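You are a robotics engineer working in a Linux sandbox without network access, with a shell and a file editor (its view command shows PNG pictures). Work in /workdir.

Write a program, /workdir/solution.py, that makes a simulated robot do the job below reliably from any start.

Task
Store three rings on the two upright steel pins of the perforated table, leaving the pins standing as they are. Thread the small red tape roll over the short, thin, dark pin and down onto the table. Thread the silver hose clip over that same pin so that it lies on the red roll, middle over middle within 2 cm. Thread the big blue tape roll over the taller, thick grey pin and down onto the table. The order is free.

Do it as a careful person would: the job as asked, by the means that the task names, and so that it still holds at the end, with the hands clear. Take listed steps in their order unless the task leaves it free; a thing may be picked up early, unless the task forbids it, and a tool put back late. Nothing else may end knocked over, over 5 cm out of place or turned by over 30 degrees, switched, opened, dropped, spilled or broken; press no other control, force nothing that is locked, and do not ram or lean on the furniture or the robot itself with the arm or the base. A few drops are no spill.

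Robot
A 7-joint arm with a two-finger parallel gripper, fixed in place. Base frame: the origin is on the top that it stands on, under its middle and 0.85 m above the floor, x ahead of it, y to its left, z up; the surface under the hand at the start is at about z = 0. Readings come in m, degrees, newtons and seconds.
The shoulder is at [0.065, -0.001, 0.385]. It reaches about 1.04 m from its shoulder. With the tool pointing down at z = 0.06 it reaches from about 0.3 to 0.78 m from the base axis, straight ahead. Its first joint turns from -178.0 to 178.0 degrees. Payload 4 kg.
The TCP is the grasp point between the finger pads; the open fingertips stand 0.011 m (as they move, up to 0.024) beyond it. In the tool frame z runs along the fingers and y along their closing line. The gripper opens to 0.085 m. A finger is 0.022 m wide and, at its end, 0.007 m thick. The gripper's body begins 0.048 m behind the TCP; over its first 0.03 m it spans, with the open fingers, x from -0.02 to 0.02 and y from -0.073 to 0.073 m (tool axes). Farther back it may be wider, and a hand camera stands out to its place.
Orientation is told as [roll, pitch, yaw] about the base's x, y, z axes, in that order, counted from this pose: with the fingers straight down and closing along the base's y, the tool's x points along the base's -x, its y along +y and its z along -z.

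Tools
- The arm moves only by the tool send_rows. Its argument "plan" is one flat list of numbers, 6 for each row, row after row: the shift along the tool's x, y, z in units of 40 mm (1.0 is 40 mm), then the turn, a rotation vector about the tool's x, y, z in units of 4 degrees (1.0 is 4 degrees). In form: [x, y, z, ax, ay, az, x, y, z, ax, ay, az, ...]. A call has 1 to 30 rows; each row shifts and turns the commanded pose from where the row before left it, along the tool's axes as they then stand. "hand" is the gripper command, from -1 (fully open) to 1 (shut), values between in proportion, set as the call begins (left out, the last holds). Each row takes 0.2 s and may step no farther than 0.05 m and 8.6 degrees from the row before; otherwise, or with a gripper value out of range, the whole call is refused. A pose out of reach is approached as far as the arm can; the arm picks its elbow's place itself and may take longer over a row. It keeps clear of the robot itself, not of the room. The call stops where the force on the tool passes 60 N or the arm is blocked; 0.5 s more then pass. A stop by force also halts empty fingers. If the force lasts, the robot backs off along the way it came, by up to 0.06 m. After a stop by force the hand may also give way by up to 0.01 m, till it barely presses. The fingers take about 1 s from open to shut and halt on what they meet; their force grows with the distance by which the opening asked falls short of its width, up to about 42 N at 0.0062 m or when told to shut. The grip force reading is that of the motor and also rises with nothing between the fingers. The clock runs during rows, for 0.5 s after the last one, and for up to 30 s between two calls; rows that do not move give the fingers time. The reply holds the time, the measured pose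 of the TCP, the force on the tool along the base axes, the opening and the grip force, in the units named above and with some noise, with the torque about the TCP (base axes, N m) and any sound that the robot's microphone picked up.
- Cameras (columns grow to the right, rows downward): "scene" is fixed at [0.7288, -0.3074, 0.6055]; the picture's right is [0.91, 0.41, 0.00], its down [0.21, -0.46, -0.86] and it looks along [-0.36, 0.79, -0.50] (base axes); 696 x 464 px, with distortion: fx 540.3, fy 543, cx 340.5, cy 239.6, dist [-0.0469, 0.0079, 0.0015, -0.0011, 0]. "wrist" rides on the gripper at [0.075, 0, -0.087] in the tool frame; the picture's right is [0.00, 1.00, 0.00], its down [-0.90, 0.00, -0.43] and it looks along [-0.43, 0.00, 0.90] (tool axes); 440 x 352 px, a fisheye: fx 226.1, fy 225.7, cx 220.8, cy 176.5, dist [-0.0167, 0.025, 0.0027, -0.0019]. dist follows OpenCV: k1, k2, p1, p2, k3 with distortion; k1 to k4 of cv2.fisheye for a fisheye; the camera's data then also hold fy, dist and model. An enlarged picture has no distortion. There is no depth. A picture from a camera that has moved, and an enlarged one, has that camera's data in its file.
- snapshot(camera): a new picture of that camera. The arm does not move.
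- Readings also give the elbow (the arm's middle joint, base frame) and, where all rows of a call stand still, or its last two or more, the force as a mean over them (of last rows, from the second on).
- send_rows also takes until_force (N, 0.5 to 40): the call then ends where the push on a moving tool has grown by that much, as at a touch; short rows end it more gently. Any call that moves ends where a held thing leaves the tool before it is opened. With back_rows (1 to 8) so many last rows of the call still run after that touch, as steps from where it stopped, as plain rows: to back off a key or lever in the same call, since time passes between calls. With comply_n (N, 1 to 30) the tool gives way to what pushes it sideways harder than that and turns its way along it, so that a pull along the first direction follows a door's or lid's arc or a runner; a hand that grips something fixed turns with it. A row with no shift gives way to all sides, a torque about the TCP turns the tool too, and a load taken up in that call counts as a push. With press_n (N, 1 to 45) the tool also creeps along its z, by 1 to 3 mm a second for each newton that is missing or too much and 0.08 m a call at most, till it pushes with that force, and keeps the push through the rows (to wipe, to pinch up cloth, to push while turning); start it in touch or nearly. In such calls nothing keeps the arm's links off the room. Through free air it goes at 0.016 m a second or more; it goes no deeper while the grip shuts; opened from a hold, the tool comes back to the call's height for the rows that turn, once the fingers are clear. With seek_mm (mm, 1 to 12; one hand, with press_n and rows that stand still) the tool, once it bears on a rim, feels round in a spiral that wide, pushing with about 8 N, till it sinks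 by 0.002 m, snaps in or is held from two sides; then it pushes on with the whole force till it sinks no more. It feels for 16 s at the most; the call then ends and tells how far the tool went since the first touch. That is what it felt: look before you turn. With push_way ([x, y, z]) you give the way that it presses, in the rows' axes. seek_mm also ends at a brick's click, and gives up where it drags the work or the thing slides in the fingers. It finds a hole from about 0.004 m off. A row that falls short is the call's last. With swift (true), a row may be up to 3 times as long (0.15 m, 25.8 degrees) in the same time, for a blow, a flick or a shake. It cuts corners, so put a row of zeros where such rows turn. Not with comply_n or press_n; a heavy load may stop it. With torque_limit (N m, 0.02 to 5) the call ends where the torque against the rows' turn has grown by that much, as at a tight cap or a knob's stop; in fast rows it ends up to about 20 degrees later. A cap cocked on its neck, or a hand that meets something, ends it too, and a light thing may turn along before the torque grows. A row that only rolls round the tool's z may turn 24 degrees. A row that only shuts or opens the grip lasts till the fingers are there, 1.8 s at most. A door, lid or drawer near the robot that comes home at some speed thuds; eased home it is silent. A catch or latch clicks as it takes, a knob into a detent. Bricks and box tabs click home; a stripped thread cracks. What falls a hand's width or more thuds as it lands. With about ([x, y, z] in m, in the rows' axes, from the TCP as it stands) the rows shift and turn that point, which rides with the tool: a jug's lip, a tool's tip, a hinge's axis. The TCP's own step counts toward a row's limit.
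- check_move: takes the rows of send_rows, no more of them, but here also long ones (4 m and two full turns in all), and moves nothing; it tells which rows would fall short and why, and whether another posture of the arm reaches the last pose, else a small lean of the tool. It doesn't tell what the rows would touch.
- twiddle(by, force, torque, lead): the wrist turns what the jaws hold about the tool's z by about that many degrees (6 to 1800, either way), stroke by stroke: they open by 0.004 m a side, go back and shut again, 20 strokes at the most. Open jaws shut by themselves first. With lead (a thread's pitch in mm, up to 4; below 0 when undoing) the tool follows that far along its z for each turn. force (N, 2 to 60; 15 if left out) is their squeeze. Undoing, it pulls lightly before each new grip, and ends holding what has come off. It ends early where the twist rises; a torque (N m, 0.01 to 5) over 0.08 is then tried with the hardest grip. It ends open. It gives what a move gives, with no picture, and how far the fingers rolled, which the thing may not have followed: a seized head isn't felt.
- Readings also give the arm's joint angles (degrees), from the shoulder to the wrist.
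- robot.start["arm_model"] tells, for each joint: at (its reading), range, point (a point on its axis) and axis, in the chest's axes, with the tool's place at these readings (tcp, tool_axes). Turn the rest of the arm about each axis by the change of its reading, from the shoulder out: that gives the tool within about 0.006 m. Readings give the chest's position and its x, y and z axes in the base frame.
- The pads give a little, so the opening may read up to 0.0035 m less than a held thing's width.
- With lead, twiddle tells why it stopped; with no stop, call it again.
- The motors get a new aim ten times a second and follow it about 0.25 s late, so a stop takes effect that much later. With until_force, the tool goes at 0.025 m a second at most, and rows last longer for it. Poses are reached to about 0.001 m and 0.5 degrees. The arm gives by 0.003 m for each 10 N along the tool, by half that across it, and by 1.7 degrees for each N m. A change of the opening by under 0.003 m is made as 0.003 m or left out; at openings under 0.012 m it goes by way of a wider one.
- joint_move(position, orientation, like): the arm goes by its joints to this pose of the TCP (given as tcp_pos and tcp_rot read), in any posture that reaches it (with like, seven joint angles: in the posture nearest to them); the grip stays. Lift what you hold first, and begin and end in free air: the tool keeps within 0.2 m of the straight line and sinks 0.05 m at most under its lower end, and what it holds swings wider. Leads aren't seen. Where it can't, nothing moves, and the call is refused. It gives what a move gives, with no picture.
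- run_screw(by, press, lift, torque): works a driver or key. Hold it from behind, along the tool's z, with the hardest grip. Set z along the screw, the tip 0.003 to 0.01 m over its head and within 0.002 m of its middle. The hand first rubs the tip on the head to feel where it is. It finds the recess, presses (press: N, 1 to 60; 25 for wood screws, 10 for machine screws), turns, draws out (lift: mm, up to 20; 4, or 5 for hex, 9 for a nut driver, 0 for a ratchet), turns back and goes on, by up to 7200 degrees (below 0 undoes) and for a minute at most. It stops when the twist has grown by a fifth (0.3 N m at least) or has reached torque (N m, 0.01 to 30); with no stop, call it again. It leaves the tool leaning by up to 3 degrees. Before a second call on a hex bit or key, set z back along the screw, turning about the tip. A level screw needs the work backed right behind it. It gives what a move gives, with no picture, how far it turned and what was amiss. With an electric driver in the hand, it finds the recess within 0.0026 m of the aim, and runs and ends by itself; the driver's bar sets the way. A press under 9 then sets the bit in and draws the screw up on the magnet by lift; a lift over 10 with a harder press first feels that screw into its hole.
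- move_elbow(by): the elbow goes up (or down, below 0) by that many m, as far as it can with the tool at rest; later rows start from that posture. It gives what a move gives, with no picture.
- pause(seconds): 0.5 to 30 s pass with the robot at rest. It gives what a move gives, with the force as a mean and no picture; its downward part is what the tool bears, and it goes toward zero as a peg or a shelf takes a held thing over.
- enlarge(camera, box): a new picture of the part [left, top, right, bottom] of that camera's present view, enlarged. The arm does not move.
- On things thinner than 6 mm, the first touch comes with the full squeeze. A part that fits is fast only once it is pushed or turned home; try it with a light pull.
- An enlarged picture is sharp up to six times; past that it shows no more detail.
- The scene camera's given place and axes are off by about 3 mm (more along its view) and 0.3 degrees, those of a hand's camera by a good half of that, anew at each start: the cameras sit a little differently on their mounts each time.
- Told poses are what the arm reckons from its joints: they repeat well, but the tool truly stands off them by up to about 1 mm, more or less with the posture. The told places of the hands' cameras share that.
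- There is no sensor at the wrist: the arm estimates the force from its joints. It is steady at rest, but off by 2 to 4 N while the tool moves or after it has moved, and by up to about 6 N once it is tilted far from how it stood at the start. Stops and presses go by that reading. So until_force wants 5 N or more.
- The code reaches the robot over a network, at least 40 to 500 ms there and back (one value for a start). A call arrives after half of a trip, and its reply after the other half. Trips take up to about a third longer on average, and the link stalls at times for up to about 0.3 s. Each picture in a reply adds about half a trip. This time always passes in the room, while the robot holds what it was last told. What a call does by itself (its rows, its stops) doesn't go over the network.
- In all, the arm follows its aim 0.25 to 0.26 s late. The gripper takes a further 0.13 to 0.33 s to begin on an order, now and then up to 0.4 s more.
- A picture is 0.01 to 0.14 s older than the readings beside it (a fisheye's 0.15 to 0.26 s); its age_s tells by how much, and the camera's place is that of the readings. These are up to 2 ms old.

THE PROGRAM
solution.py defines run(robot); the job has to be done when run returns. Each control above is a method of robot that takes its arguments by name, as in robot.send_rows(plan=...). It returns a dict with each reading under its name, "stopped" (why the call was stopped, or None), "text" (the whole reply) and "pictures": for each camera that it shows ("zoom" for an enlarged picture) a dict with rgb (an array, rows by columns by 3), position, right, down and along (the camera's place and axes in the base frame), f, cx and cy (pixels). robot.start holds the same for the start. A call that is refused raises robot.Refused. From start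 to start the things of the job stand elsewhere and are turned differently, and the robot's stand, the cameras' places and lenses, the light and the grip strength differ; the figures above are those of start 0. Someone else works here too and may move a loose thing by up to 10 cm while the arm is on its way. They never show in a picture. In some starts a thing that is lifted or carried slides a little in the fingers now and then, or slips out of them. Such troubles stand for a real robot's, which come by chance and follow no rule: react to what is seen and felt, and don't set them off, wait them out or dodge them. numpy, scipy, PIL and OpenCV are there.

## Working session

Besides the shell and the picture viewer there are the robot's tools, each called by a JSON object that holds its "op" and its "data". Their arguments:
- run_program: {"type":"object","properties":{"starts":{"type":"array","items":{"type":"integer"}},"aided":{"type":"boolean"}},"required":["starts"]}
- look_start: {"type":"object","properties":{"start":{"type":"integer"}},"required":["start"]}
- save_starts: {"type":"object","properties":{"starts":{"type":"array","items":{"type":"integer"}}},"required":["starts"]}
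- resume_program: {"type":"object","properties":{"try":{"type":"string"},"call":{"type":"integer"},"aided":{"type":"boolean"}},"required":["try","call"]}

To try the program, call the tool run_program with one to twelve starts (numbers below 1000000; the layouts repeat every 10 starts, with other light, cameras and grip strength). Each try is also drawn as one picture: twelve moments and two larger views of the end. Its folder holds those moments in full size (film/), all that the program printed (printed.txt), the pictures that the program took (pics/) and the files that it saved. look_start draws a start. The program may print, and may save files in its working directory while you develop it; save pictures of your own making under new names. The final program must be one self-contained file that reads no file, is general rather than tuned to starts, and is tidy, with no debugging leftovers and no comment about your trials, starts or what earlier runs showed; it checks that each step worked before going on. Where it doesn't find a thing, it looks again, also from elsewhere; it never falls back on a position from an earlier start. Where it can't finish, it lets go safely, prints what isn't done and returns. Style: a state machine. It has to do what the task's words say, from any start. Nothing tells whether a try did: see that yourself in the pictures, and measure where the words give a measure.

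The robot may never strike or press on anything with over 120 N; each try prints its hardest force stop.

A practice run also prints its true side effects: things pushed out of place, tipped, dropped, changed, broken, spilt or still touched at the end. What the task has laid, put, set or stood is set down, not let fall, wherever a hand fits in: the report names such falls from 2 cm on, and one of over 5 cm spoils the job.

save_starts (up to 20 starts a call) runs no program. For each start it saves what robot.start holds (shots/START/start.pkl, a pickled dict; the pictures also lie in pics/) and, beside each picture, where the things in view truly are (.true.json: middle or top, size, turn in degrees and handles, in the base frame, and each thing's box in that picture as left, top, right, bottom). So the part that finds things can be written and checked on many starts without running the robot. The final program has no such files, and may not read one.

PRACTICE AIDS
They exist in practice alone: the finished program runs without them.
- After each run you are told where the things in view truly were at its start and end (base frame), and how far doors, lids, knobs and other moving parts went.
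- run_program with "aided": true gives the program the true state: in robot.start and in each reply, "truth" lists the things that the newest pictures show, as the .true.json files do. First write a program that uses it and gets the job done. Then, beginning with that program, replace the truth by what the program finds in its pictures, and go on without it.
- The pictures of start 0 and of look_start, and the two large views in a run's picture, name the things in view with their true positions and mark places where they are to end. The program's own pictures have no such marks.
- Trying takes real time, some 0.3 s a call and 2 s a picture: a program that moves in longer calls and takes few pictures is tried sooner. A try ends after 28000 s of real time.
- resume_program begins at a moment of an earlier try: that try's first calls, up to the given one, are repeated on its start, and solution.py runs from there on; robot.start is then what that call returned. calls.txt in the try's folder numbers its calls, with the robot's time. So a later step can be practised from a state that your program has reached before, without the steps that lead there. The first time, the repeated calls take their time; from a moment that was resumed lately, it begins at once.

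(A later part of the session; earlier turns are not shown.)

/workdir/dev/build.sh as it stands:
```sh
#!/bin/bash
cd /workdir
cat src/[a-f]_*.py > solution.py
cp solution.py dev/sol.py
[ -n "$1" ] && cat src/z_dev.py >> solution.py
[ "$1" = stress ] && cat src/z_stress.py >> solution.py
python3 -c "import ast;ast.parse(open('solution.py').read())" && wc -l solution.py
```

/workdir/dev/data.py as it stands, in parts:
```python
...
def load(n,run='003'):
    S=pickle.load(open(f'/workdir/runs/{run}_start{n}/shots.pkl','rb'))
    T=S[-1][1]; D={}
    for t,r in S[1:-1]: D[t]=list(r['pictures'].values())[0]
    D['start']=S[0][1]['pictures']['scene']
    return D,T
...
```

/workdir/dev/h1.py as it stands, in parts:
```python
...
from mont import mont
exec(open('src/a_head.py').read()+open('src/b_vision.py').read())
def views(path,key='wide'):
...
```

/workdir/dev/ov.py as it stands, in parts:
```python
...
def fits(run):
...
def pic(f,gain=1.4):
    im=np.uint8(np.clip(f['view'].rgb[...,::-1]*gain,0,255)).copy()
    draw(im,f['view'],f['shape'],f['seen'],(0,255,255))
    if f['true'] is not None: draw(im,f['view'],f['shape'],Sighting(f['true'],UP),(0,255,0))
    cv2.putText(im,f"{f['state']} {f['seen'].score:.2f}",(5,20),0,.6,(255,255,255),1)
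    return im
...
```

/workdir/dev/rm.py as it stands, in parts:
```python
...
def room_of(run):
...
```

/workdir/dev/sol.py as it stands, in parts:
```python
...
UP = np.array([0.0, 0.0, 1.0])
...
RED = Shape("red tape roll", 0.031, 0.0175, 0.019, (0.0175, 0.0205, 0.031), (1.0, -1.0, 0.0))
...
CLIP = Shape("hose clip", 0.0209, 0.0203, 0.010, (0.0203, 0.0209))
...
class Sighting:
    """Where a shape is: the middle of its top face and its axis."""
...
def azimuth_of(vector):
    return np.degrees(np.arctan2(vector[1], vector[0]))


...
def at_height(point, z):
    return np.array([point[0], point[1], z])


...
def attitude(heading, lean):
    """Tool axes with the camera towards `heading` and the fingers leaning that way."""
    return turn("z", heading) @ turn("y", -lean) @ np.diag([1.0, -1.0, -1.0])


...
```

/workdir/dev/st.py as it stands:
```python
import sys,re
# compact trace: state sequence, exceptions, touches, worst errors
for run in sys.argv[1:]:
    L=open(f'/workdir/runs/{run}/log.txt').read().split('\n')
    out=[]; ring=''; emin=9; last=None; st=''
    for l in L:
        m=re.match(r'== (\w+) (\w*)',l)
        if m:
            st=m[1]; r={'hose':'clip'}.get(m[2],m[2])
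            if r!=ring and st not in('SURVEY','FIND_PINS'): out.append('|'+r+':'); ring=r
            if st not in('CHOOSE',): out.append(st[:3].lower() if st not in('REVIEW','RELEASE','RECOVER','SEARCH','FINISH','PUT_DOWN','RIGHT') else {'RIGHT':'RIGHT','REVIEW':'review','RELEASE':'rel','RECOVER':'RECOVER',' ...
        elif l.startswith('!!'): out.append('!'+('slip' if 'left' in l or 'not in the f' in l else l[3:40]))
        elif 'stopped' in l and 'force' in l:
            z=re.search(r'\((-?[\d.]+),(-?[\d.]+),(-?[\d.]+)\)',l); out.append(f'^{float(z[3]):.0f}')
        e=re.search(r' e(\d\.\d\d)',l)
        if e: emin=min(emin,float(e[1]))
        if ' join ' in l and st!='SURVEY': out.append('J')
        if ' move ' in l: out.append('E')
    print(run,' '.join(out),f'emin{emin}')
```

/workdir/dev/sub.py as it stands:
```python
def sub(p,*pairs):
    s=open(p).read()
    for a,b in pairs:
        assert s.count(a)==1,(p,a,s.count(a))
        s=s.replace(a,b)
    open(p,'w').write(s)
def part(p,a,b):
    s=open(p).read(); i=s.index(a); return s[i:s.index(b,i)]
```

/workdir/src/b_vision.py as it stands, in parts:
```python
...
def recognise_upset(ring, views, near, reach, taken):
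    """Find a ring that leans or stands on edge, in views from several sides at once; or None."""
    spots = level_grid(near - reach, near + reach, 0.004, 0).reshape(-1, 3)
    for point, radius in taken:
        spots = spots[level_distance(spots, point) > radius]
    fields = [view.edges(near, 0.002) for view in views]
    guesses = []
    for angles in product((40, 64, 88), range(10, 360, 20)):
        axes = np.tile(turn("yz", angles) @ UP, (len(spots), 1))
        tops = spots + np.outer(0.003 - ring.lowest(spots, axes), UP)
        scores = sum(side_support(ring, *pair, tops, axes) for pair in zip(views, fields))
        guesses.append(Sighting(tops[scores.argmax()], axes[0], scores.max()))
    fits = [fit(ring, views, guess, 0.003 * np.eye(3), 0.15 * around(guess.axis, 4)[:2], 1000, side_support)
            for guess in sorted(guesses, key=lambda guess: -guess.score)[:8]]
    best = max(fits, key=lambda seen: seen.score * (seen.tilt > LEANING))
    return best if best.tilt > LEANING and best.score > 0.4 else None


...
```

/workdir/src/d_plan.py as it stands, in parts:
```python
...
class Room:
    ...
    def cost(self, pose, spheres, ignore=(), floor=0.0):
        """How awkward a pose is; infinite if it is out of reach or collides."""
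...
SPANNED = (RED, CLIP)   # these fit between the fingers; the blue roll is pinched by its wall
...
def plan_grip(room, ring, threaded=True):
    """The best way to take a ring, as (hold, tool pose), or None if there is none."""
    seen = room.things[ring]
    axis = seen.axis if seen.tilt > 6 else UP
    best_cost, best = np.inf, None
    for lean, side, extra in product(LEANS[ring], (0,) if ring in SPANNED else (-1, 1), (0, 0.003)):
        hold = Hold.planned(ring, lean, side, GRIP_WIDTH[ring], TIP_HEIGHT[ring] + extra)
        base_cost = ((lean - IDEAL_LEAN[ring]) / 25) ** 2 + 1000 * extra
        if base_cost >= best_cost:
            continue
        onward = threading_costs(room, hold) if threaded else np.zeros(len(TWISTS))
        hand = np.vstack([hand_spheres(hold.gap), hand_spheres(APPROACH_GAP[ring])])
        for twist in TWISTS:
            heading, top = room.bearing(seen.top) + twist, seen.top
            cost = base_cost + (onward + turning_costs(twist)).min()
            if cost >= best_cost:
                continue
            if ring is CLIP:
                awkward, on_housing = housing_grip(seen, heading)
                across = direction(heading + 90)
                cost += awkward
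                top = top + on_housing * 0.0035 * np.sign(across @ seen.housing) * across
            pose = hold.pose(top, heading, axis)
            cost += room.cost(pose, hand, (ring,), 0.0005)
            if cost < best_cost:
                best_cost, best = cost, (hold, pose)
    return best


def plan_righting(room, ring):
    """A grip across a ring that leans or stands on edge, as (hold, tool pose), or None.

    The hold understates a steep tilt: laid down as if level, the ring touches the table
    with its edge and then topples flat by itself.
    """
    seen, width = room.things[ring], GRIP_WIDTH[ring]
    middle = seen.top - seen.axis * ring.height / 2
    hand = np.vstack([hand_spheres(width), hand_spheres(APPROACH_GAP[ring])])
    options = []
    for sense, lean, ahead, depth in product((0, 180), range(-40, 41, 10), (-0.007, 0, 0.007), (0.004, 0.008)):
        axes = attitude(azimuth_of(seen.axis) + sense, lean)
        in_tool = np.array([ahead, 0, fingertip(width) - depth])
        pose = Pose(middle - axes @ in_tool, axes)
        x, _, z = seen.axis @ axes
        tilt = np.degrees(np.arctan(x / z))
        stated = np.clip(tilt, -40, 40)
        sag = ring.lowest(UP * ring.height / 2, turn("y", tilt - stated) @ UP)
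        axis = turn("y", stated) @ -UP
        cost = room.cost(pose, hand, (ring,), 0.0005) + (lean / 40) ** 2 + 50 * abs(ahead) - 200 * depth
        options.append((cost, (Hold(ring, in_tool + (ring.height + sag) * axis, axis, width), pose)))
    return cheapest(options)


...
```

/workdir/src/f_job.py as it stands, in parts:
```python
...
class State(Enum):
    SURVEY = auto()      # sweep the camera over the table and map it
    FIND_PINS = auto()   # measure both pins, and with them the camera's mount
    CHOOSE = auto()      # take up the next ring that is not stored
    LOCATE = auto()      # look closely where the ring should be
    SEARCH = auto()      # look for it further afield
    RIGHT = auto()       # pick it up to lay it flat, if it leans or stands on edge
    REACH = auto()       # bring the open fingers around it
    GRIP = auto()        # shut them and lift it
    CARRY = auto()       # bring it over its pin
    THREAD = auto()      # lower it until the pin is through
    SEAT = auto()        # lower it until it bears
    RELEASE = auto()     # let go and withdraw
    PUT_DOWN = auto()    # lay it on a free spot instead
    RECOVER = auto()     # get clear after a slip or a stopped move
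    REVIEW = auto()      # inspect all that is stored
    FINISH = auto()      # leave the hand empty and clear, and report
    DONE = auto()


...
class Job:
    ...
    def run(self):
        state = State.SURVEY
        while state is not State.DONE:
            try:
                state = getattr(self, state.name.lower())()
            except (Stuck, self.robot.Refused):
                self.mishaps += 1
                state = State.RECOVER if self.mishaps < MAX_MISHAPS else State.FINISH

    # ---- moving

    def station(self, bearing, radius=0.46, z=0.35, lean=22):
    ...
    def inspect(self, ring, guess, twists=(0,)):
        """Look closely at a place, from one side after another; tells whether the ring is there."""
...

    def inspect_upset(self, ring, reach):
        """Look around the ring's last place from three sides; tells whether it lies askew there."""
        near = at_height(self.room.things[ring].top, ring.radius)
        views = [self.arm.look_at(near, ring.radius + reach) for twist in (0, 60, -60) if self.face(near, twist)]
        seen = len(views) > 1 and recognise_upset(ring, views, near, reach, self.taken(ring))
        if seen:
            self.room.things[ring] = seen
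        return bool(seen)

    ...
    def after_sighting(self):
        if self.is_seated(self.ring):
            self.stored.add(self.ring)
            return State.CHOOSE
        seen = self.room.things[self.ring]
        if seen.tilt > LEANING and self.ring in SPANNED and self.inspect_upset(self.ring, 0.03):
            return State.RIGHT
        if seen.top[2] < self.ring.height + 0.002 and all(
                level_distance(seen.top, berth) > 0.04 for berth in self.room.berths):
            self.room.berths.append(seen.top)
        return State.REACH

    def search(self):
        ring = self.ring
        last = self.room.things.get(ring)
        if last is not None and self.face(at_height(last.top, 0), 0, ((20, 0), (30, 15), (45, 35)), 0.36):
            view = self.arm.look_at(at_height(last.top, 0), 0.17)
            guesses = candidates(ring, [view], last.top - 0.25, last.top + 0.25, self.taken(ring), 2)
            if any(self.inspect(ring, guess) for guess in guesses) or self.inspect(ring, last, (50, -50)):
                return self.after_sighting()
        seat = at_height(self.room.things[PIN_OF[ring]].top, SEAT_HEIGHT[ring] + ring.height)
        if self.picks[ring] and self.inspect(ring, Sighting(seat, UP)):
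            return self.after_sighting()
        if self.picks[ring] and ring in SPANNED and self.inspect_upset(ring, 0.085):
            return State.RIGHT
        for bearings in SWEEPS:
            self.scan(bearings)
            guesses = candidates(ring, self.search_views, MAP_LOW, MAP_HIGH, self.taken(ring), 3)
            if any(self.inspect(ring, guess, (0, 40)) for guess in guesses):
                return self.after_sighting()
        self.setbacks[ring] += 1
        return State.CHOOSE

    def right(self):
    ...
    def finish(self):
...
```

{"op": "run_program", "data": {"starts": [54,55,56,57,58,59], "aided": true}}

```text
start 54: the program ran to its end; ended at 853 s after 418 calls; force stops 0; side effects: none; picture: runs/016_start54/film.png
truly, at the start (base frame, m): insulating tape middle [0.558, 0.159, 0.01], turned 93.0 degrees; short stop pin middle [0.5, 0.4, 0.005], turned 90.0 degrees; hose clip middle [0.539, 0.663, 0.006], turned -37.0 degrees; masking tape middle [0.664, 0.422, 0.013], turned -48.0 degrees; long stop pin middle [0.35, 0.55, 0.023], turned 90.0 degrees; grey metal block middle [0.315, 0.166, 0.144], turned 90.0 degrees; steel base plate middle [0.284, 0.169, 0.01], turned 90.0 degrees
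truly, at the end (base frame, m): insulating tape middle [0.499, 0.401, 0.01], turned 69.0 degrees; short stop pin middle [0.499, 0.4, 0.005], turned 89.0 degrees; hose clip middle [0.497, 0.402, 0.025], turned -113.0 degrees; masking tape middle [0.359, 0.543, 0.013], turned -18.0 degrees; long stop pin middle [0.35, 0.55, 0.023], turned 90.0 degrees; fibre dust cap middle [0.309, 0.676, 0.04], turned -59.0 degrees; touch sensor switch middle [0.196, 0.614, 0.072], slid to 0.0 (shut 0.0, open 0.012); laser cladding head middle [0.214, 0.617, 0.042], turned -59.0 degrees; worn copper nozzle middle [0.091, 0.543, 0.04], turned -59.0 degrees; grey metal block middle [0.315, 0.166, 0.144], turned 90.0 degrees; steel base plate middle [0.284, 0.169, 0.01], turned 90.0 degrees; flange nut middle [0.05, 0.25, 0.052], turned 90.0 degrees
truly, parts that move: touch sensor switch slides from 0 (shut) to 12 (open) mm: 0 at the start, 0 to 0 on the way, 0 at the end
All three rings are stored on their pins.

start 55: the program ran to its end; ended at 878 s after 439 calls; force stops 0; side effects: insulating tape tipped; picture: runs/016_start55/film.png
truly, at the start (base frame, m): insulating tape middle [0.514, 0.178, 0.01], turned 163.0 degrees; short stop pin middle [0.5, 0.4, 0.005], turned 90.0 degrees; hose clip middle [0.561, 0.659, 0.006], turned 92.0 degrees; masking tape middle [0.616, 0.445, 0.013], turned 142.0 degrees; long stop pin middle [0.35, 0.55, 0.023], turned 90.0 degrees; grey metal block middle [0.316, 0.166, 0.144], turned 90.0 degrees; steel base plate middle [0.284, 0.169, 0.01], turned 90.0 degrees
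truly, at the end (base frame, m): insulating tape middle [0.5, 0.4, 0.01], turned -148.0 degrees; short stop pin middle [0.5, 0.4, 0.005], turned 88.0 degrees; hose clip middle [0.497, 0.402, 0.025], turned -109.0 degrees; masking tape middle [0.36, 0.544, 0.013], turned 165.0 degrees; long stop pin middle [0.35, 0.55, 0.023], turned 90.0 degrees; fibre dust cap middle [0.309, 0.676, 0.04], turned -59.0 degrees; touch sensor switch middle [0.196, 0.614, 0.072], slid to 0.0 (shut 0.0, open 0.012); laser cladding head middle [0.214, 0.617, 0.042], turned -59.0 degrees; worn copper nozzle middle [0.091, 0.543, 0.04], turned -59.0 degrees; grey metal block middle [0.316, 0.166, 0.144], turned 90.0 degrees; steel base plate middle [0.284, 0.169, 0.01], turned 90.0 degrees; flange nut middle [0.05, 0.25, 0.052], turned 90.0 degrees
truly, parts that move: touch sensor switch slides from 0 (shut) to 12 (open) mm: 0 at the start, 0 to 0 on the way, 0 at the end
All three rings are stored on their pins.

start 56: the program ran to its end; ended at 776 s after 393 calls; force stops 0; side effects: hose clip tipped; insulating tape tipped; picture: runs/016_start56/film.png
truly, at the start (base frame, m): insulating tape middle [0.564, 0.199, 0.01], turned 109.0 degrees; short stop pin middle [0.5, 0.4, 0.005], turned 90.0 degrees; hose clip middle [0.572, 0.413, 0.006], turned -175.0 degrees; masking tape middle [0.513, 0.572, 0.013], turned -103.0 degrees; long stop pin middle [0.35, 0.55, 0.023], turned 90.0 degrees; worn copper nozzle middle [0.091, 0.543, 0.04], turned -59.0 degrees; flange nut middle [0.05, 0.25, 0.052], turned 90.0 degrees; touch sensor switch middle [0.196, 0.614, 0.072], slid to 0.0 (shut 0.0, open 0.012); strap clamp middle [0.041, 0.248, 0.014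], turned 102.0 degrees; laser cladding head middle [0.214, 0.617, 0.042], turned -59.0 degrees; grey metal block middle [0.315, 0.166, 0.144], turned 90.0 degrees; fibre dust cap middle [0.309, 0.676, 0.04], turned -59.0 degrees; steel base plate middle [0.284, 0.169, 0.01], turned 90.0 degrees
truly, at the end (base frame, m): insulating tape middle [0.5, 0.401, 0.01], turned -161.0 degrees; short stop pin middle [0.5, 0.4, 0.005], turned 90.0 degrees; hose clip middle [0.506, 0.398, 0.024], turned -111.0 degrees; masking tape middle [0.361, 0.542, 0.013], turned -90.0 degrees; long stop pin middle [0.35, 0.55, 0.023], turned 90.0 degrees; fibre dust cap middle [0.309, 0.676, 0.04], turned -59.0 degrees; touch sensor switch middle [0.196, 0.614, 0.072], slid to 0.0 (shut 0.0, open 0.012); laser cladding head middle [0.214, 0.617, 0.042], turned -59.0 degrees; worn copper nozzle middle [0.091, 0.543, 0.04], turned -59.0 degrees; grey metal block middle [0.315, 0.166, 0.144], turned 90.0 degrees; steel base plate middle [0.284, 0.169, 0.01], turned 90.0 degrees
truly, parts that move: touch sensor switch slides from 0 (shut) to 12 (open) mm: 0 at the start, 0 to 0 on the way, 0 at the end
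All three rings are stored on their pins.

start 57: the program ran to its end; ended at 1080 s after 513 calls; force stops 0; side effects: insulating tape tipped; picture: runs/016_start57/film.png
truly, at the start (base frame, m): insulating tape middle [0.627, 0.114, 0.01], turned 112.0 degrees; short stop pin middle [0.5, 0.4, 0.005], turned 90.0 degrees; hose clip middle [0.489, 0.608, 0.006], turned -45.0 degrees; masking tape middle [0.638, 0.427, 0.013], turned -160.0 degrees; long stop pin middle [0.35, 0.55, 0.023], turned 90.0 degrees; touch sensor switch middle [0.196, 0.614, 0.072], slid to 0.0 (shut 0.0, open 0.012); worn copper nozzle middle [0.091, 0.543, 0.04], turned -59.0 degrees; laser cladding head middle [0.214, 0.617, 0.042], turned -59.0 degrees; fibre dust cap middle [0.309, 0.676, 0.04], turned -59.0 degrees; flange nut middle [0.05, 0.25, 0.052], turned 90.0 degrees; grey metal block middle [0.316, 0.166, 0.144], turned 90.0 degrees; strap clamp middle [0.041, 0.248, 0.014], turned 102.0 degrees
truly, at the end (base frame, m): insulating tape middle [0.53, -0.047, 0.03], turned 104.0 degrees; short stop pin middle [0.5, 0.396, 0.005], turned 89.0 degrees; hose clip middle [0.489, 0.608, 0.006], turned -45.0 degrees; masking tape middle [0.361, 0.544, 0.013], turned -133.0 degrees; long stop pin middle [0.35, 0.55, 0.023], turned 90.0 degrees; fibre dust cap middle [0.309, 0.676, 0.04], turned -59.0 degrees; touch sensor switch middle [0.196, 0.614, 0.072], slid to 0.0 (shut 0.0, open 0.012); laser cladding head middle [0.214, 0.617, 0.042], turned -59.0 degrees; worn copper nozzle middle [0.091, 0.543, 0.04], turned -59.0 degrees; grey metal block middle [0.316, 0.166, 0.144], turned 90.0 degrees; steel base plate middle [0.284, 0.169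, 0.01], turned 90.0 degrees; flange nut middle [0.05, 0.25, 0.052], turned 90.0 degrees
truly, parts that move: touch sensor switch slides from 0 (shut) to 12 (open) mm: 0 at the start, 0 to 0 on the way, 0 at the end; degreaser bottle trigger turns from 0 (shut) to 20 (open) degrees: -0 at the start, -0 to -0 on the way, -0 at the end; gauge lifting lever turns from 0 (shut) to 60 (open) degrees: 60 at the start, 60 to 60 on the way, 60 at the end; gauge plunger slides from 0 (shut) to 40 (open) mm: 35.1 at the start, 35.1 to 35.1 on the way, 35.1 at the end
Not done: the red tape roll is not stored on the short pin.
Not done: the hose clip is not stored on the short pin.

start 58: the program ran to its end; ended at 667 s after 358 calls; force stops 0; side effects: hose clip tipped; picture: runs/016_start58/film.png
truly, at the start (base frame, m): insulating tape middle [0.56, 0.091, 0.01], turned -87.0 degrees; short stop pin middle [0.5, 0.4, 0.005], turned 90.0 degrees; hose clip middle [0.502, 0.46, 0.006], turned 131.0 degrees; masking tape middle [0.655, 0.478, 0.013], turned -170.0 degrees; long stop pin middle [0.35, 0.55, 0.023], turned 90.0 degrees; grey metal block middle [0.315, 0.166, 0.144], turned 90.0 degrees; steel base plate middle [0.284, 0.169, 0.01], turned 90.0 degrees
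truly, at the end (base frame, m): insulating tape middle [0.5, 0.4, 0.01], turned -116.0 degrees; short stop pin middle [0.5, 0.4, 0.005], turned 90.0 degrees; hose clip middle [0.502, 0.404, 0.024], turned -10.0 degrees; masking tape middle [0.36, 0.539, 0.013], turned -141.0 degrees; long stop pin middle [0.35, 0.55, 0.023], turned 90.0 degrees; fibre dust cap middle [0.309, 0.676, 0.04], turned -59.0 degrees; touch sensor switch middle [0.196, 0.614, 0.072], slid to 0.0 (shut 0.0, open 0.012); laser cladding head middle [0.214, 0.617, 0.042], turned -59.0 degrees; worn copper nozzle middle [0.091, 0.543, 0.04], turned -59.0 degrees; grey metal block middle [0.315, 0.166, 0.144], turned 90.0 degrees; steel base plate middle [0.284, 0.169, 0.01], turned 90.0 degrees
truly, parts that move: touch sensor switch slides from 0 (shut) to 12 (open) mm: 0 at the start, 0 to 0 on the way, 0 at the end
All three rings are stored on their pins.

start 59: the program crashed; ended at 518 s after 263 calls; force stops 0; side effects: hose clip tipped; picture: runs/016_start59/film.png
truly, at the start (base frame, m): insulating tape middle [0.565, 0.215, 0.01], turned -173.0 degrees; short stop pin middle [0.5, 0.4, 0.005], turned 90.0 degrees; hose clip middle [0.439, 0.663, 0.006], turned -61.0 degrees; masking tape middle [0.611, 0.471, 0.013], turned -49.0 degrees; long stop pin middle [0.35, 0.55, 0.023], turned 90.0 degrees; grey metal block middle [0.316, 0.166, 0.144], turned 90.0 degrees; steel base plate middle [0.284, 0.169, 0.01], turned 90.0 degrees; nozzle tray middle [0.59, -0.16, 0.007], turned 92.0 degrees
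truly, at the end (base frame, m): insulating tape middle [0.501, 0.399, 0.01], turned 177.0 degrees; short stop pin middle [0.499, 0.401, 0.005], turned 90.0 degrees; hose clip middle [0.456, 0.439, 0.018], turned -30.0 degrees; masking tape middle [0.611, 0.471, 0.013], turned -49.0 degrees; long stop pin middle [0.35, 0.55, 0.023], turned 90.0 degrees; fibre dust cap middle [0.309, 0.676, 0.04], turned -59.0 degrees; grey metal block middle [0.316, 0.166, 0.144], turned 90.0 degrees; laser cladding head middle [0.214, 0.617, 0.042], turned -59.0 degrees; touch sensor switch middle [0.196, 0.614, 0.072], slid to 0.0 (shut 0.0, open 0.012); steel base plate middle [0.284, 0.169, 0.01], turned 90.0 degrees; worn copper nozzle middle [0.091, 0.543, 0.04], turned -59.0 degrees
truly, parts that move: touch sensor switch slides from 0 (shut) to 12 (open) mm: 0 at the start, 0 to 0 on the way, 0 at the end
Traceback (most recent call last):
  File "solution.py", line 1508, in run
    try: job.run()
         ~~~~~~~^^
  File "solution.py", line 991, in run
    state = getattr(self, state.name.lower())()
  File "solution.py", line 1495, in w
    try: return fn(s)
                ~~^^^
  File "solution.py", line 1302, in reach
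    plan = None if self.parking else plan_grip(room, ring, threaded=True)
                                     ~~~~~~~~~^^^^^^^^^^^^^^^^^^^^^^^^^^^
  File "solution.py", line 1481, in w
    t = _tm.process_time(); r = fn(*a, **k)
                                ~~^^^^^^^^^
  File "solution.py", line 732, in plan_grip
    awkward, on_housing = housing_grip(seen, heading)
                          ~~~~~~~~~~~~^^^^^^^^^^^^^^^
  File "solution.py", line 709, in housing_grip
    off_line = abs(wrap(2 * (azimuth_of(sighting.housing) - heading - 90))) / 2
                             ~~~~~~~~~~^^^^^^^^^^^^^^^^^^
  File "solution.py", line 88, in azimuth_of
    return np.degrees(np.arctan2(vector[1], vector[0]))
                                 ~~~~~~^^^
TypeError: 'NoneType' object is not subscriptable
```

```bash
cd /workdir; python3 dev/st.py 016_start{54,55,56,57,58,59} | sed -e 's/ E / /g;s/ E / /g;s/ E / /g;s/ !slip RECOVER//g;s/loc rea gri car/p/g' | cut -c1-620; grep -E "^== |^!!|upset|plan_" runs/016_start59/log.txt | tail -12 | cut -c1-150;  awk '/INJECT/{c++} c>=1' runs/016_start57/log.txt | grep -E "^== |^!!|upset|plan_|candidates red.*\] \[" | cut -c1-160 | head -40
```

```text
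016_start54 sur fin |red: loc rea loc SEARCH rea gri car !INJECT 22 loc SEARCH rea gri car !INJECT 15 p thr sea ^23 rel loc |clip: p !INJECT 28 loc SEARCH rea gri car !INJECT 34 loc rea |blue: p thr sea ^33 rel loc |clip: loc SEARCH rea gri ^52 p !INJECT 19 loc SEARCH rea gri car !INJECT 38 loc SEARCH rea gri car !INJECT 12 loc RIGHT PUTDOWN ^25 p loc SEARCH J J J J RIGHT PUTDOWN ^28 p thr sea ^43 rel loc review end emin0.42
016_start55 sur fin |red: p !INJECT 48 p !INJECT 33 p thr sea ^22 rel loc |clip: p !INJECT 14 loc SEARCH RIGHT PUTDOWN ^24 p !INJECT 27 loc SEARCH rea gri ^49 p !INJECT 32 p loc SEARCH RIGHT PUTDOWN loc SEARCH rea gri PUTDOWN ^26 p !INJECT 21 loc SEARCH rea gri p !INJECT 29 loc SEARCH rea gri car thr sea ^45 rel loc |blue: p thr sea ^36 rel loc review end emin0.4
016_start56 sur fin |red: p !INJECT 22 loc SEARCH RIGHT PUTDOWN ^50 p !INJECT 29 loc RIGHT PUTDOWN ^35 p thr sea ^26 rel loc |clip: p !INJECT 22 loc SEARCH rea gri car !INJECT 15 loc SEARCH rea gri car !INJECT 33 loc rea |blue: p thr sea ^31 rel loc |clip: loc SEARCH rea gri car !INJECT 18 loc SEARCH rea gri ^60 p !INJECT 18 loc SEARCH rea gri car thr sea ^45 rel loc review end emin0.38
016_start57 sur fin |red: loc rea loc SEARCH rea gri car !INJECT 25 loc SEARCH |blue: p thr sea ^33 rel loc |red: loc SEARCH loc SEARCH review end emin0.35
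016_start58 sur fin |red: p !INJECT 45 p !INJECT 42 loc RIGHT PUTDOWN ^21 p thr sea ^22 rel loc |clip: p !INJECT 11 loc SEARCH rea gri car !INJECT 23 loc SEARCH rea gri ^59 p !INJECT 12 loc RIGHT PUTDOWN ^24 loc rea gri ^60 loc rea gri ^50 p !INJECT 11 loc |blue: p p thr sea ^31 rel loc J review end emin0.42
016_start59 sur fin |red: p !INJECT 24 p thr sea ^24 rel loc |clip: p !INJECT 32 loc SEARCH RIGHT PUTDOWN ^25 loc rea loc SEARCH rea gri car !INJECT 22 loc SEARCH RIGHT PUTDOWN ^25 p !INJECT 35 loc SEARCH rea loc RIGHT rea !TypeError 'NoneType' object is not su emin0.46
!! Stuck injected, not in the fingers
== RECOVER hose clip t454.4 Hold((-3.3,0.0,16.9) ax[0.24, 0.0, -0.97] gap42.1)
== LOCATE hose clip t457.1 
== SEARCH hose clip t463.3 
== REACH hose clip t475.2 
  plan_grip  -> (Hold((0.0,0.0,13.9) ax[0.0, 0.0, -1.0] gap42.0) <(457.5,437.3,39.0) h-32 l11>) 0.8s
== LOCATE hose clip t486.8 
  recognise_upset hose clip -> [(460.6,438.8,22.4) tilt68 s0.59] 9.8s
== RIGHT hose clip t517.9 
  plan_righting  -> None 0.1s
== REACH hose clip t517.9 
!! TypeError 'NoneType' object is not subscriptable
!! INJECT 25
!! Stuck injected, not in the fingers
== RECOVER red tape roll t164.9 Hold((0.3,-0.1,3.2) ax[-0.01, 0.0, -1.0] gap62.0)
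== LOCATE red tape roll t168.1 
== SEARCH red tape roll t171.2 
  recognise_upset red tape roll -> None 21.0s
  candidates red tape roll -> ([(585.0,-197.5,19.0) tilt0 s0.39] [(543.8,-43.8,19.0) tilt0 s0.29] [(505.0,-57.5,19.0) tilt0 s0.24]) 2.8s
  candidates red tape roll -> ([(591.3,-205.0,19.0) tilt0 s0.42] [(480.0,-290.0,19.0) tilt0 s0.36] [(543.8,-40.0,19.0) tilt0 s0.30]) 2.9s
  candidates red tape roll -> ([(590.0,-206.3,19.0) tilt0 s0.54] [(403.8,-566.3,19.0) tilt0 s0.37] [(448.8,-292.5,19.0) tilt0 s0.34]) 1.8s
== CHOOSE red tape roll t440.6 
== LOCATE blue tape roll t440.6 
== REACH blue tape roll t448.8 
  plan_grip  -> (Hold((1.5,-45.5,11.2) ax[0.77, 0.0, -0.64] gap21.0) <(679.8,407.1,31.0) h76 l50>) 0.5s
== GRIP blue tape roll t468.2 
== CARRY blue tape roll t474.4 Hold((-0.5,-45.8,10.6) ax[0.75, 0.0, -0.66] gap21.0)
== THREAD blue tape roll t482.4 Hold((1.5,-46.0,12.0) ax[0.8, 0.0, -0.6] gap21.0)
== SEAT blue tape roll t486.7 Hold((1.5,-46.0,12.0) ax[0.8, 0.0, -0.6] gap21.0)
== RELEASE blue tape roll t492.7 Hold((1.5,-46.0,12.0) ax[0.8, 0.0, -0.6] gap21.0)
== LOCATE blue tape roll t498.4 
== CHOOSE blue tape roll t508.7 
== LOCATE red tape roll t508.7 
== SEARCH red tape roll t515.9 
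  recognise_upset red tape roll -> None 17.5s
  candidates red tape roll -> ([(590.0,-196.3,19.0) tilt0 s0.38] [(542.5,-40.0,19.0) tilt0 s0.29] [(505.0,-57.5,19.0) tilt0 s0.24]) 2.5s
  candidates red tape roll -> ([(590.0,-205.0,19.0) tilt0 s0.41] [(478.8,-290.0,19.0) tilt0 s0.36] [(546.3,-43.8,19.0) tilt0 s0.30]) 3.1s
  candidates red tape roll -> ([(590.0,-206.3,19.0) tilt0 s0.55] [(398.8,-545.0,19.0) tilt0 s0.37] [(408.8,-585.0,19.0) tilt0 s0.36]) 1.7s
== CHOOSE red tape roll t789.3 
== LOCATE red tape roll t789.3 
== SEARCH red tape roll t797.5 
  recognise_upset red tape roll -> None 17.3s
  candidates red tape roll -> ([(587.5,-198.8,19.0) tilt0 s0.39] [(543.8,-38.8,19.0) tilt0 s0.29] [(506.3,-56.3,19.0) tilt0 s0.24]) 2.5s
  candidates red tape roll -> ([(590.0,-205.0,19.0) tilt0 s0.42] [(480.0,-290.0,19.0) tilt0 s0.36] [(543.8,-40.0,19.0) tilt0 s0.30]) 2.6s
  candidates red tape roll -> ([(591.3,-206.3,19.0) tilt0 s0.55] [(400.0,-542.5,19.0) tilt0 s0.37] [(405.0,-583.8,19.0) tilt0 s0.36]) 1.5s
== CHOOSE red tape roll t1068.8 
== REVIEW red tape roll t1068.8 
== FINISH red tape roll t1075.8 
```

```bash
cd /workdir && cat > /tmp/t.py <<'E'
import sys,time; sys.path.insert(0,'dev')
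from rm import *
np.set_printoptions(precision=3,suppress=True)
F=fits('016_start59'); f=max(F[-8:],key=lambda f:f['seen'].score); print(f['seen'],f['T'])
room=room_of('016_start59'); room.things[RED]=Sighting(np.array([.501,.399,.019]),UP); room.things[CLIP]=f['seen']
h=np.load('/tmp/hm_016_start59.npy'); i,j=int((.456+.1)/.005),int((.439+.6)/.005); print((h[i-12:i+10,j-10:j+12]*1000).astype(int))
print(plan_righting(room,CLIP))
cv2.imwrite('/tmp/m.png',pic(f))
E
python3 /tmp/t.py; grep -B3 -A3 "gri.*\|stopped" runs/016_start58/log.txt | grep -E "left the|force on" | sed 's/ q\[[^]]*\]//' | cut -c1-170
```

```text
Sighting(top=array([0.461, 0.439, 0.022]), axis=array([0.771, 0.514, 0.377]), score=np.float64(0.5886263645462333), housing=None) {'name': 'hose clip', 'centre': [0.456, 0.439, 0.018], 'size': [0.042, 0.049, 0.012], 'yaw': -30.0, 'tilt': 113, 'foot_top_z': [-0.013, 0.05]}
[[ 0  0  0  0  0  0  0  0  0  0  0  0  0  0  0  0  0  0  0  0  0  0]
 [ 0  0  0  0  0  0  0  0  0  0  0  0  0  0  0  0  0  0  0  0  0  0]
 [ 0  0  0  0  0  0  0  0  0  0  0  0  0  0  0  0  0  0  0  0  0  0]
 [ 0  0  0  0  0  0  0  0  0  0  0  0  0  0  0  0  0  0  0  0  0  0]
 [ 0  0  0  0  0  0  0  0  0  0  0  0  0  0  0  0  0  0  0  0  0  0]
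 [ 0  0  0  0  0  0  0  0  0  0  0  0  0  0  0  0  0  0  0  0  0  0]
 [ 0  0  0  0  0  0  0  0  0  0  0  0  0  0  0  0  0  0  0  0  0  0]
 [ 0  0  0  0  0  0  0  0  0  0  0  0  0  0  0  0  0  0  0  0  0  0]
 [ 0  0  0  0  0  0  0  0  0  0  0  0  0  0  0  0  0  0  0  0  0  0]
 [ 0  0  0  0  0  0  0  0  0  0  0  0  0  0  0  0  0  0  0  0  0  0]
 [ 0  0  0  0  0  0  0  0  0  0  0  0  0  0  0  0  0  0  0  0  0  0]
 [ 0  0  0  0  0  0  0  0  0  0  0  0  0  0  0  0  0  0  0  0  0  0]
 [ 0  0  0  0  0  0  0  0  0  0  0  0  0  0  0  0  0  0  0  0  0  0]
 [ 0  0  0  0  0  0  0  0  0  0  0  0  0  0  0  0  0  0  0  0  0  0]
 [ 0  0  0  0  0  0  0  0  0  0  0  0  0  0  0  0  0  0  0  0  0  0]
 [ 0  0  0  0  0  0  0  0  0  0  0  0  0  0  0  0  0  0  0  0  0  0]
 [ 0  0  0  0  0  0  0  0  0  0  0  0  0  0  0  0  0  0  0  0  0  0]
 [ 0  0  0  0  0  0  0  0  0  0  0  0  0  0  0  0  0  0  0  0  0  0]
 [ 0  0  0  0 32  0  0  0  0  0  0  0  0  0  0  0  0  0  0  0  0  0]
 [ 0  0  0 36 36 36 32  0  0  0  0  0  0  0  0  0  0  0  0  0  0  0]
 [ 0  0 32 36 36 36 36  0  0  0  0  0  0  0  0  0  0  0  0  0  0  0]
 [ 0  0  0 36 36 36 36  0  0  0  0  0  0  0  0  0  0  0  0  0  0  0]]
None
    #116 t232.2 send n17 {'until_force': 6} (547.6,183.9,21.4) [-0.1, -39.8, 161.2] F[1.7, 1.2, 0.4] gap62.1/30.8 e0.42 stopped in row 13: the force on the tool changed 
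    #138 t269.2 send n11 {'until_force': 6} (500.2,400.1,21.9) [-0.1, 1.0, -107.9] F[0.2, -0.2, 0.9] gap61.2/29.9 e0.55 stopped in row 8: the force on the tool changed  
    #198 t365.4 send n8 {'until_force': 12} (460.5,546.0,59.4) [0.1, 10.1, -66.2] F[0.6, -0.2, -0.8] gap10.5/1.1 e0.51 stopped in row 8: the held thing left the tool;  
    #249 t474.7 send n17 {'until_force': 6} (536.2,206.4,23.8) [0.4, 37.4, -115.4] F[2.0, 0.7, 1.0] gap48.9/29.8 e0.58 stopped in row 12: the force on the tool changed 
    #263 t497.1 send n8 {'until_force': 12} (531.9,213.5,59.7) [-0.1, -0.1, -175.7] F[0.2, 0.0, -0.1] gap30.9/0.0 e0.61 stopped in row 8: the held thing left the tool;  
    #276 t515.6 send n8 {'until_force': 12} (508.0,207.8,49.5) [-0.2, 0.1, -144.7] F[0.4, 0.5, -1.2] gap24.3/1.3 e0.61 stopped in row 6: the held thing left the tool;  
    #314 t578.7 send n21  (671.0,468.6,117.0) [-0.1, 50.2, -99.4] F[2.4, -0.8, 0.6] gap0.0/23.9 e0.51 stopped in row 4: the held thing left the tool;  
!! Stuck stopped in row 4: the held thing left the tool; the commanded pose is now the measured one
    #338 t624.6 send n12 {'until_force': 6} (406.4,543.3,31.3) [0.7, 50.0, -77.3] F[1.4, 0.3, 1.6] gap20.4/30.6 e0.52 stopped in row 8: the force on the tool changed  
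```

View /tmp/m.png

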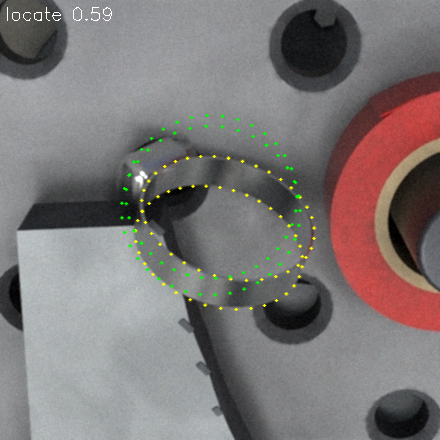

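```bash
cd /workdir && python3 - <<'E'
import sys; sys.path.insert(0,'dev')
from sub import *
p='src/d_plan.py'
sub(p,(part(p,'    for sense, lean, ahead, depth in','        in_tool ='),'''    for sense, lean, roll, ahead, depth in product(
            (0, 180), range(-40, 41, 10), (0, -15, 15, -30, 30), (-0.007, 0, 0.007), (0.004, 0.008)):
        axes = (Rotation.from_rotvec(roll * seen.axis, degrees=True).as_matrix()
                @ attitude(azimuth_of(seen.axis) + sense, lean))
'''),
('''        cost = room.cost(pose, hand, (ring,), 0.0005) + (lean / 40) ** 2 + 50 * abs(ahead) - 200 * depth
''','''        cost = (room.cost(pose, hand, (ring,), 0.0005)
                + (lean / 40) ** 2 + (roll / 25) ** 2 + 50 * abs(ahead) - 200 * depth)
'''),
("            if ring is CLIP:\n                awkward","            if seen.housing is not None:\n                awkward"))
p='src/f_job.py'
sub(p,(part(p,'    def inspect_upset','        views = [self'),'''    def inspect_upset(self, ring, guess, reach):
        """Look around a place from three sides; tells whether the ring lies askew there."""
        if ring not in SPANNED:
            return False
        near = at_height(guess.top, ring.radius)
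'''),
("and self.ring in SPANNED and self.inspect_upset(self.ring, 0.03):","and self.inspect_upset(self.ring, seen, 0.03):"),
("and ring in SPANNED and self.inspect_upset(ring, 0.085):","and self.inspect_upset(ring, last, 0.085):"),
('''            if any(self.inspect(ring, guess, (0, 40)) for guess in guesses):
                return self.after_sighting()
''','''            if any(self.inspect(ring, guess, (0, 40)) for guess in guesses):
                return self.after_sighting()
            if self.picks[ring] and ring.tint and any(self.inspect_upset(ring, guess, 0.03) for guess in guesses):
                return State.RIGHT
'''),
('''            except (Stuck, self.robot.Refused):
                self.mishaps += 1
''','''            except Exception as trouble:   # whatever cuts a step short: get clear, look again
                print(f"Step {state.name} was cut short: {trouble}")
                self.mishaps += 1
'''))
E
dev/build.sh stress; python3 /tmp/t.py | tail -4; grep -n "def finish" -A16 src/f_job.py
```

```text
1541 solution.py
 [ 0  0  0 36 36 36 36  0  0  0  0  0  0  0  0  0  0  0  0  0  0  0]]
(Hold(ring=Shape(name='hose clip', radius=0.0209, bore=0.0203, height=0.01, rims=(0.0203, 0.0209), tint=None), top=array([0.005, 0.   , 0.021]), axis=array([ 0.643,  0.   , -0.766]), gap=0.042), Pose(position=array([0.446, 0.441, 0.036]), axes=array([[ 0.921,  0.324,  0.218],
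       [ 0.388, -0.825, -0.411],
       [ 0.047,  0.463, -0.885]])))
494:    def finish(self):
495-        with suppress(Stuck, self.robot.Refused):
496-            if self.hold and not self.has_slipped():
497-                self.set_down(self.origin)
498-        with suppress(Stuck, self.robot.Refused):
499-            if self.hold:
500-                self.arm.feel(self.arm.pose.shifted(-UP * self.arm.pose.position[2]), 0.003, 6)
501-                self.let_go()
502-            self.arm.feel(self.arm.pose.raised_to(0.16), 0.005, 15)
503-        missing = [ring for ring in PIN_OF if ring not in self.stored]
504-        for ring in missing:
505-            print(f"Not done: the {ring.name} is not stored on the {PIN_OF[ring].name}.")
506-        if not missing:
507-            print("All three rings are stored on their pins.")
508-        return State.DONE
509-
510-
```

```bash
cd /workdir && python3 - <<'E'
import sys; sys.path.insert(0,'dev')
from sub import *
p='src/f_job.py'
sub(p,("    DONE = auto()\n",""),("while state is not State.DONE:","while state is not State.FINISH:"),
("else State.FINISH\n\n    # ---- moving","else State.FINISH\n        self.finish()\n\n    # ---- moving"),
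("        return State.DONE\n",""))
sub('src/b_vision.py',("best.score > 0.4 else None","best.score > (0.7 if ring.tint else 0.4) else None"))
E
dev/build.sh dev; awk 'length>108{print FILENAME":"FNR": "length}' src/[a-f]_*.py
```

```text
1517 solution.py
src/d_plan.py:121: 112
src/d_plan.py:225: 109
src/d_plan.py:302: 113
src/e_arm.py:88: 110
src/e_arm.py:100: 111
src/f_job.py:152: 112
src/f_job.py:155: 110
src/f_job.py:204: 113
src/f_job.py:350: 114
src/f_job.py:380: 113
```

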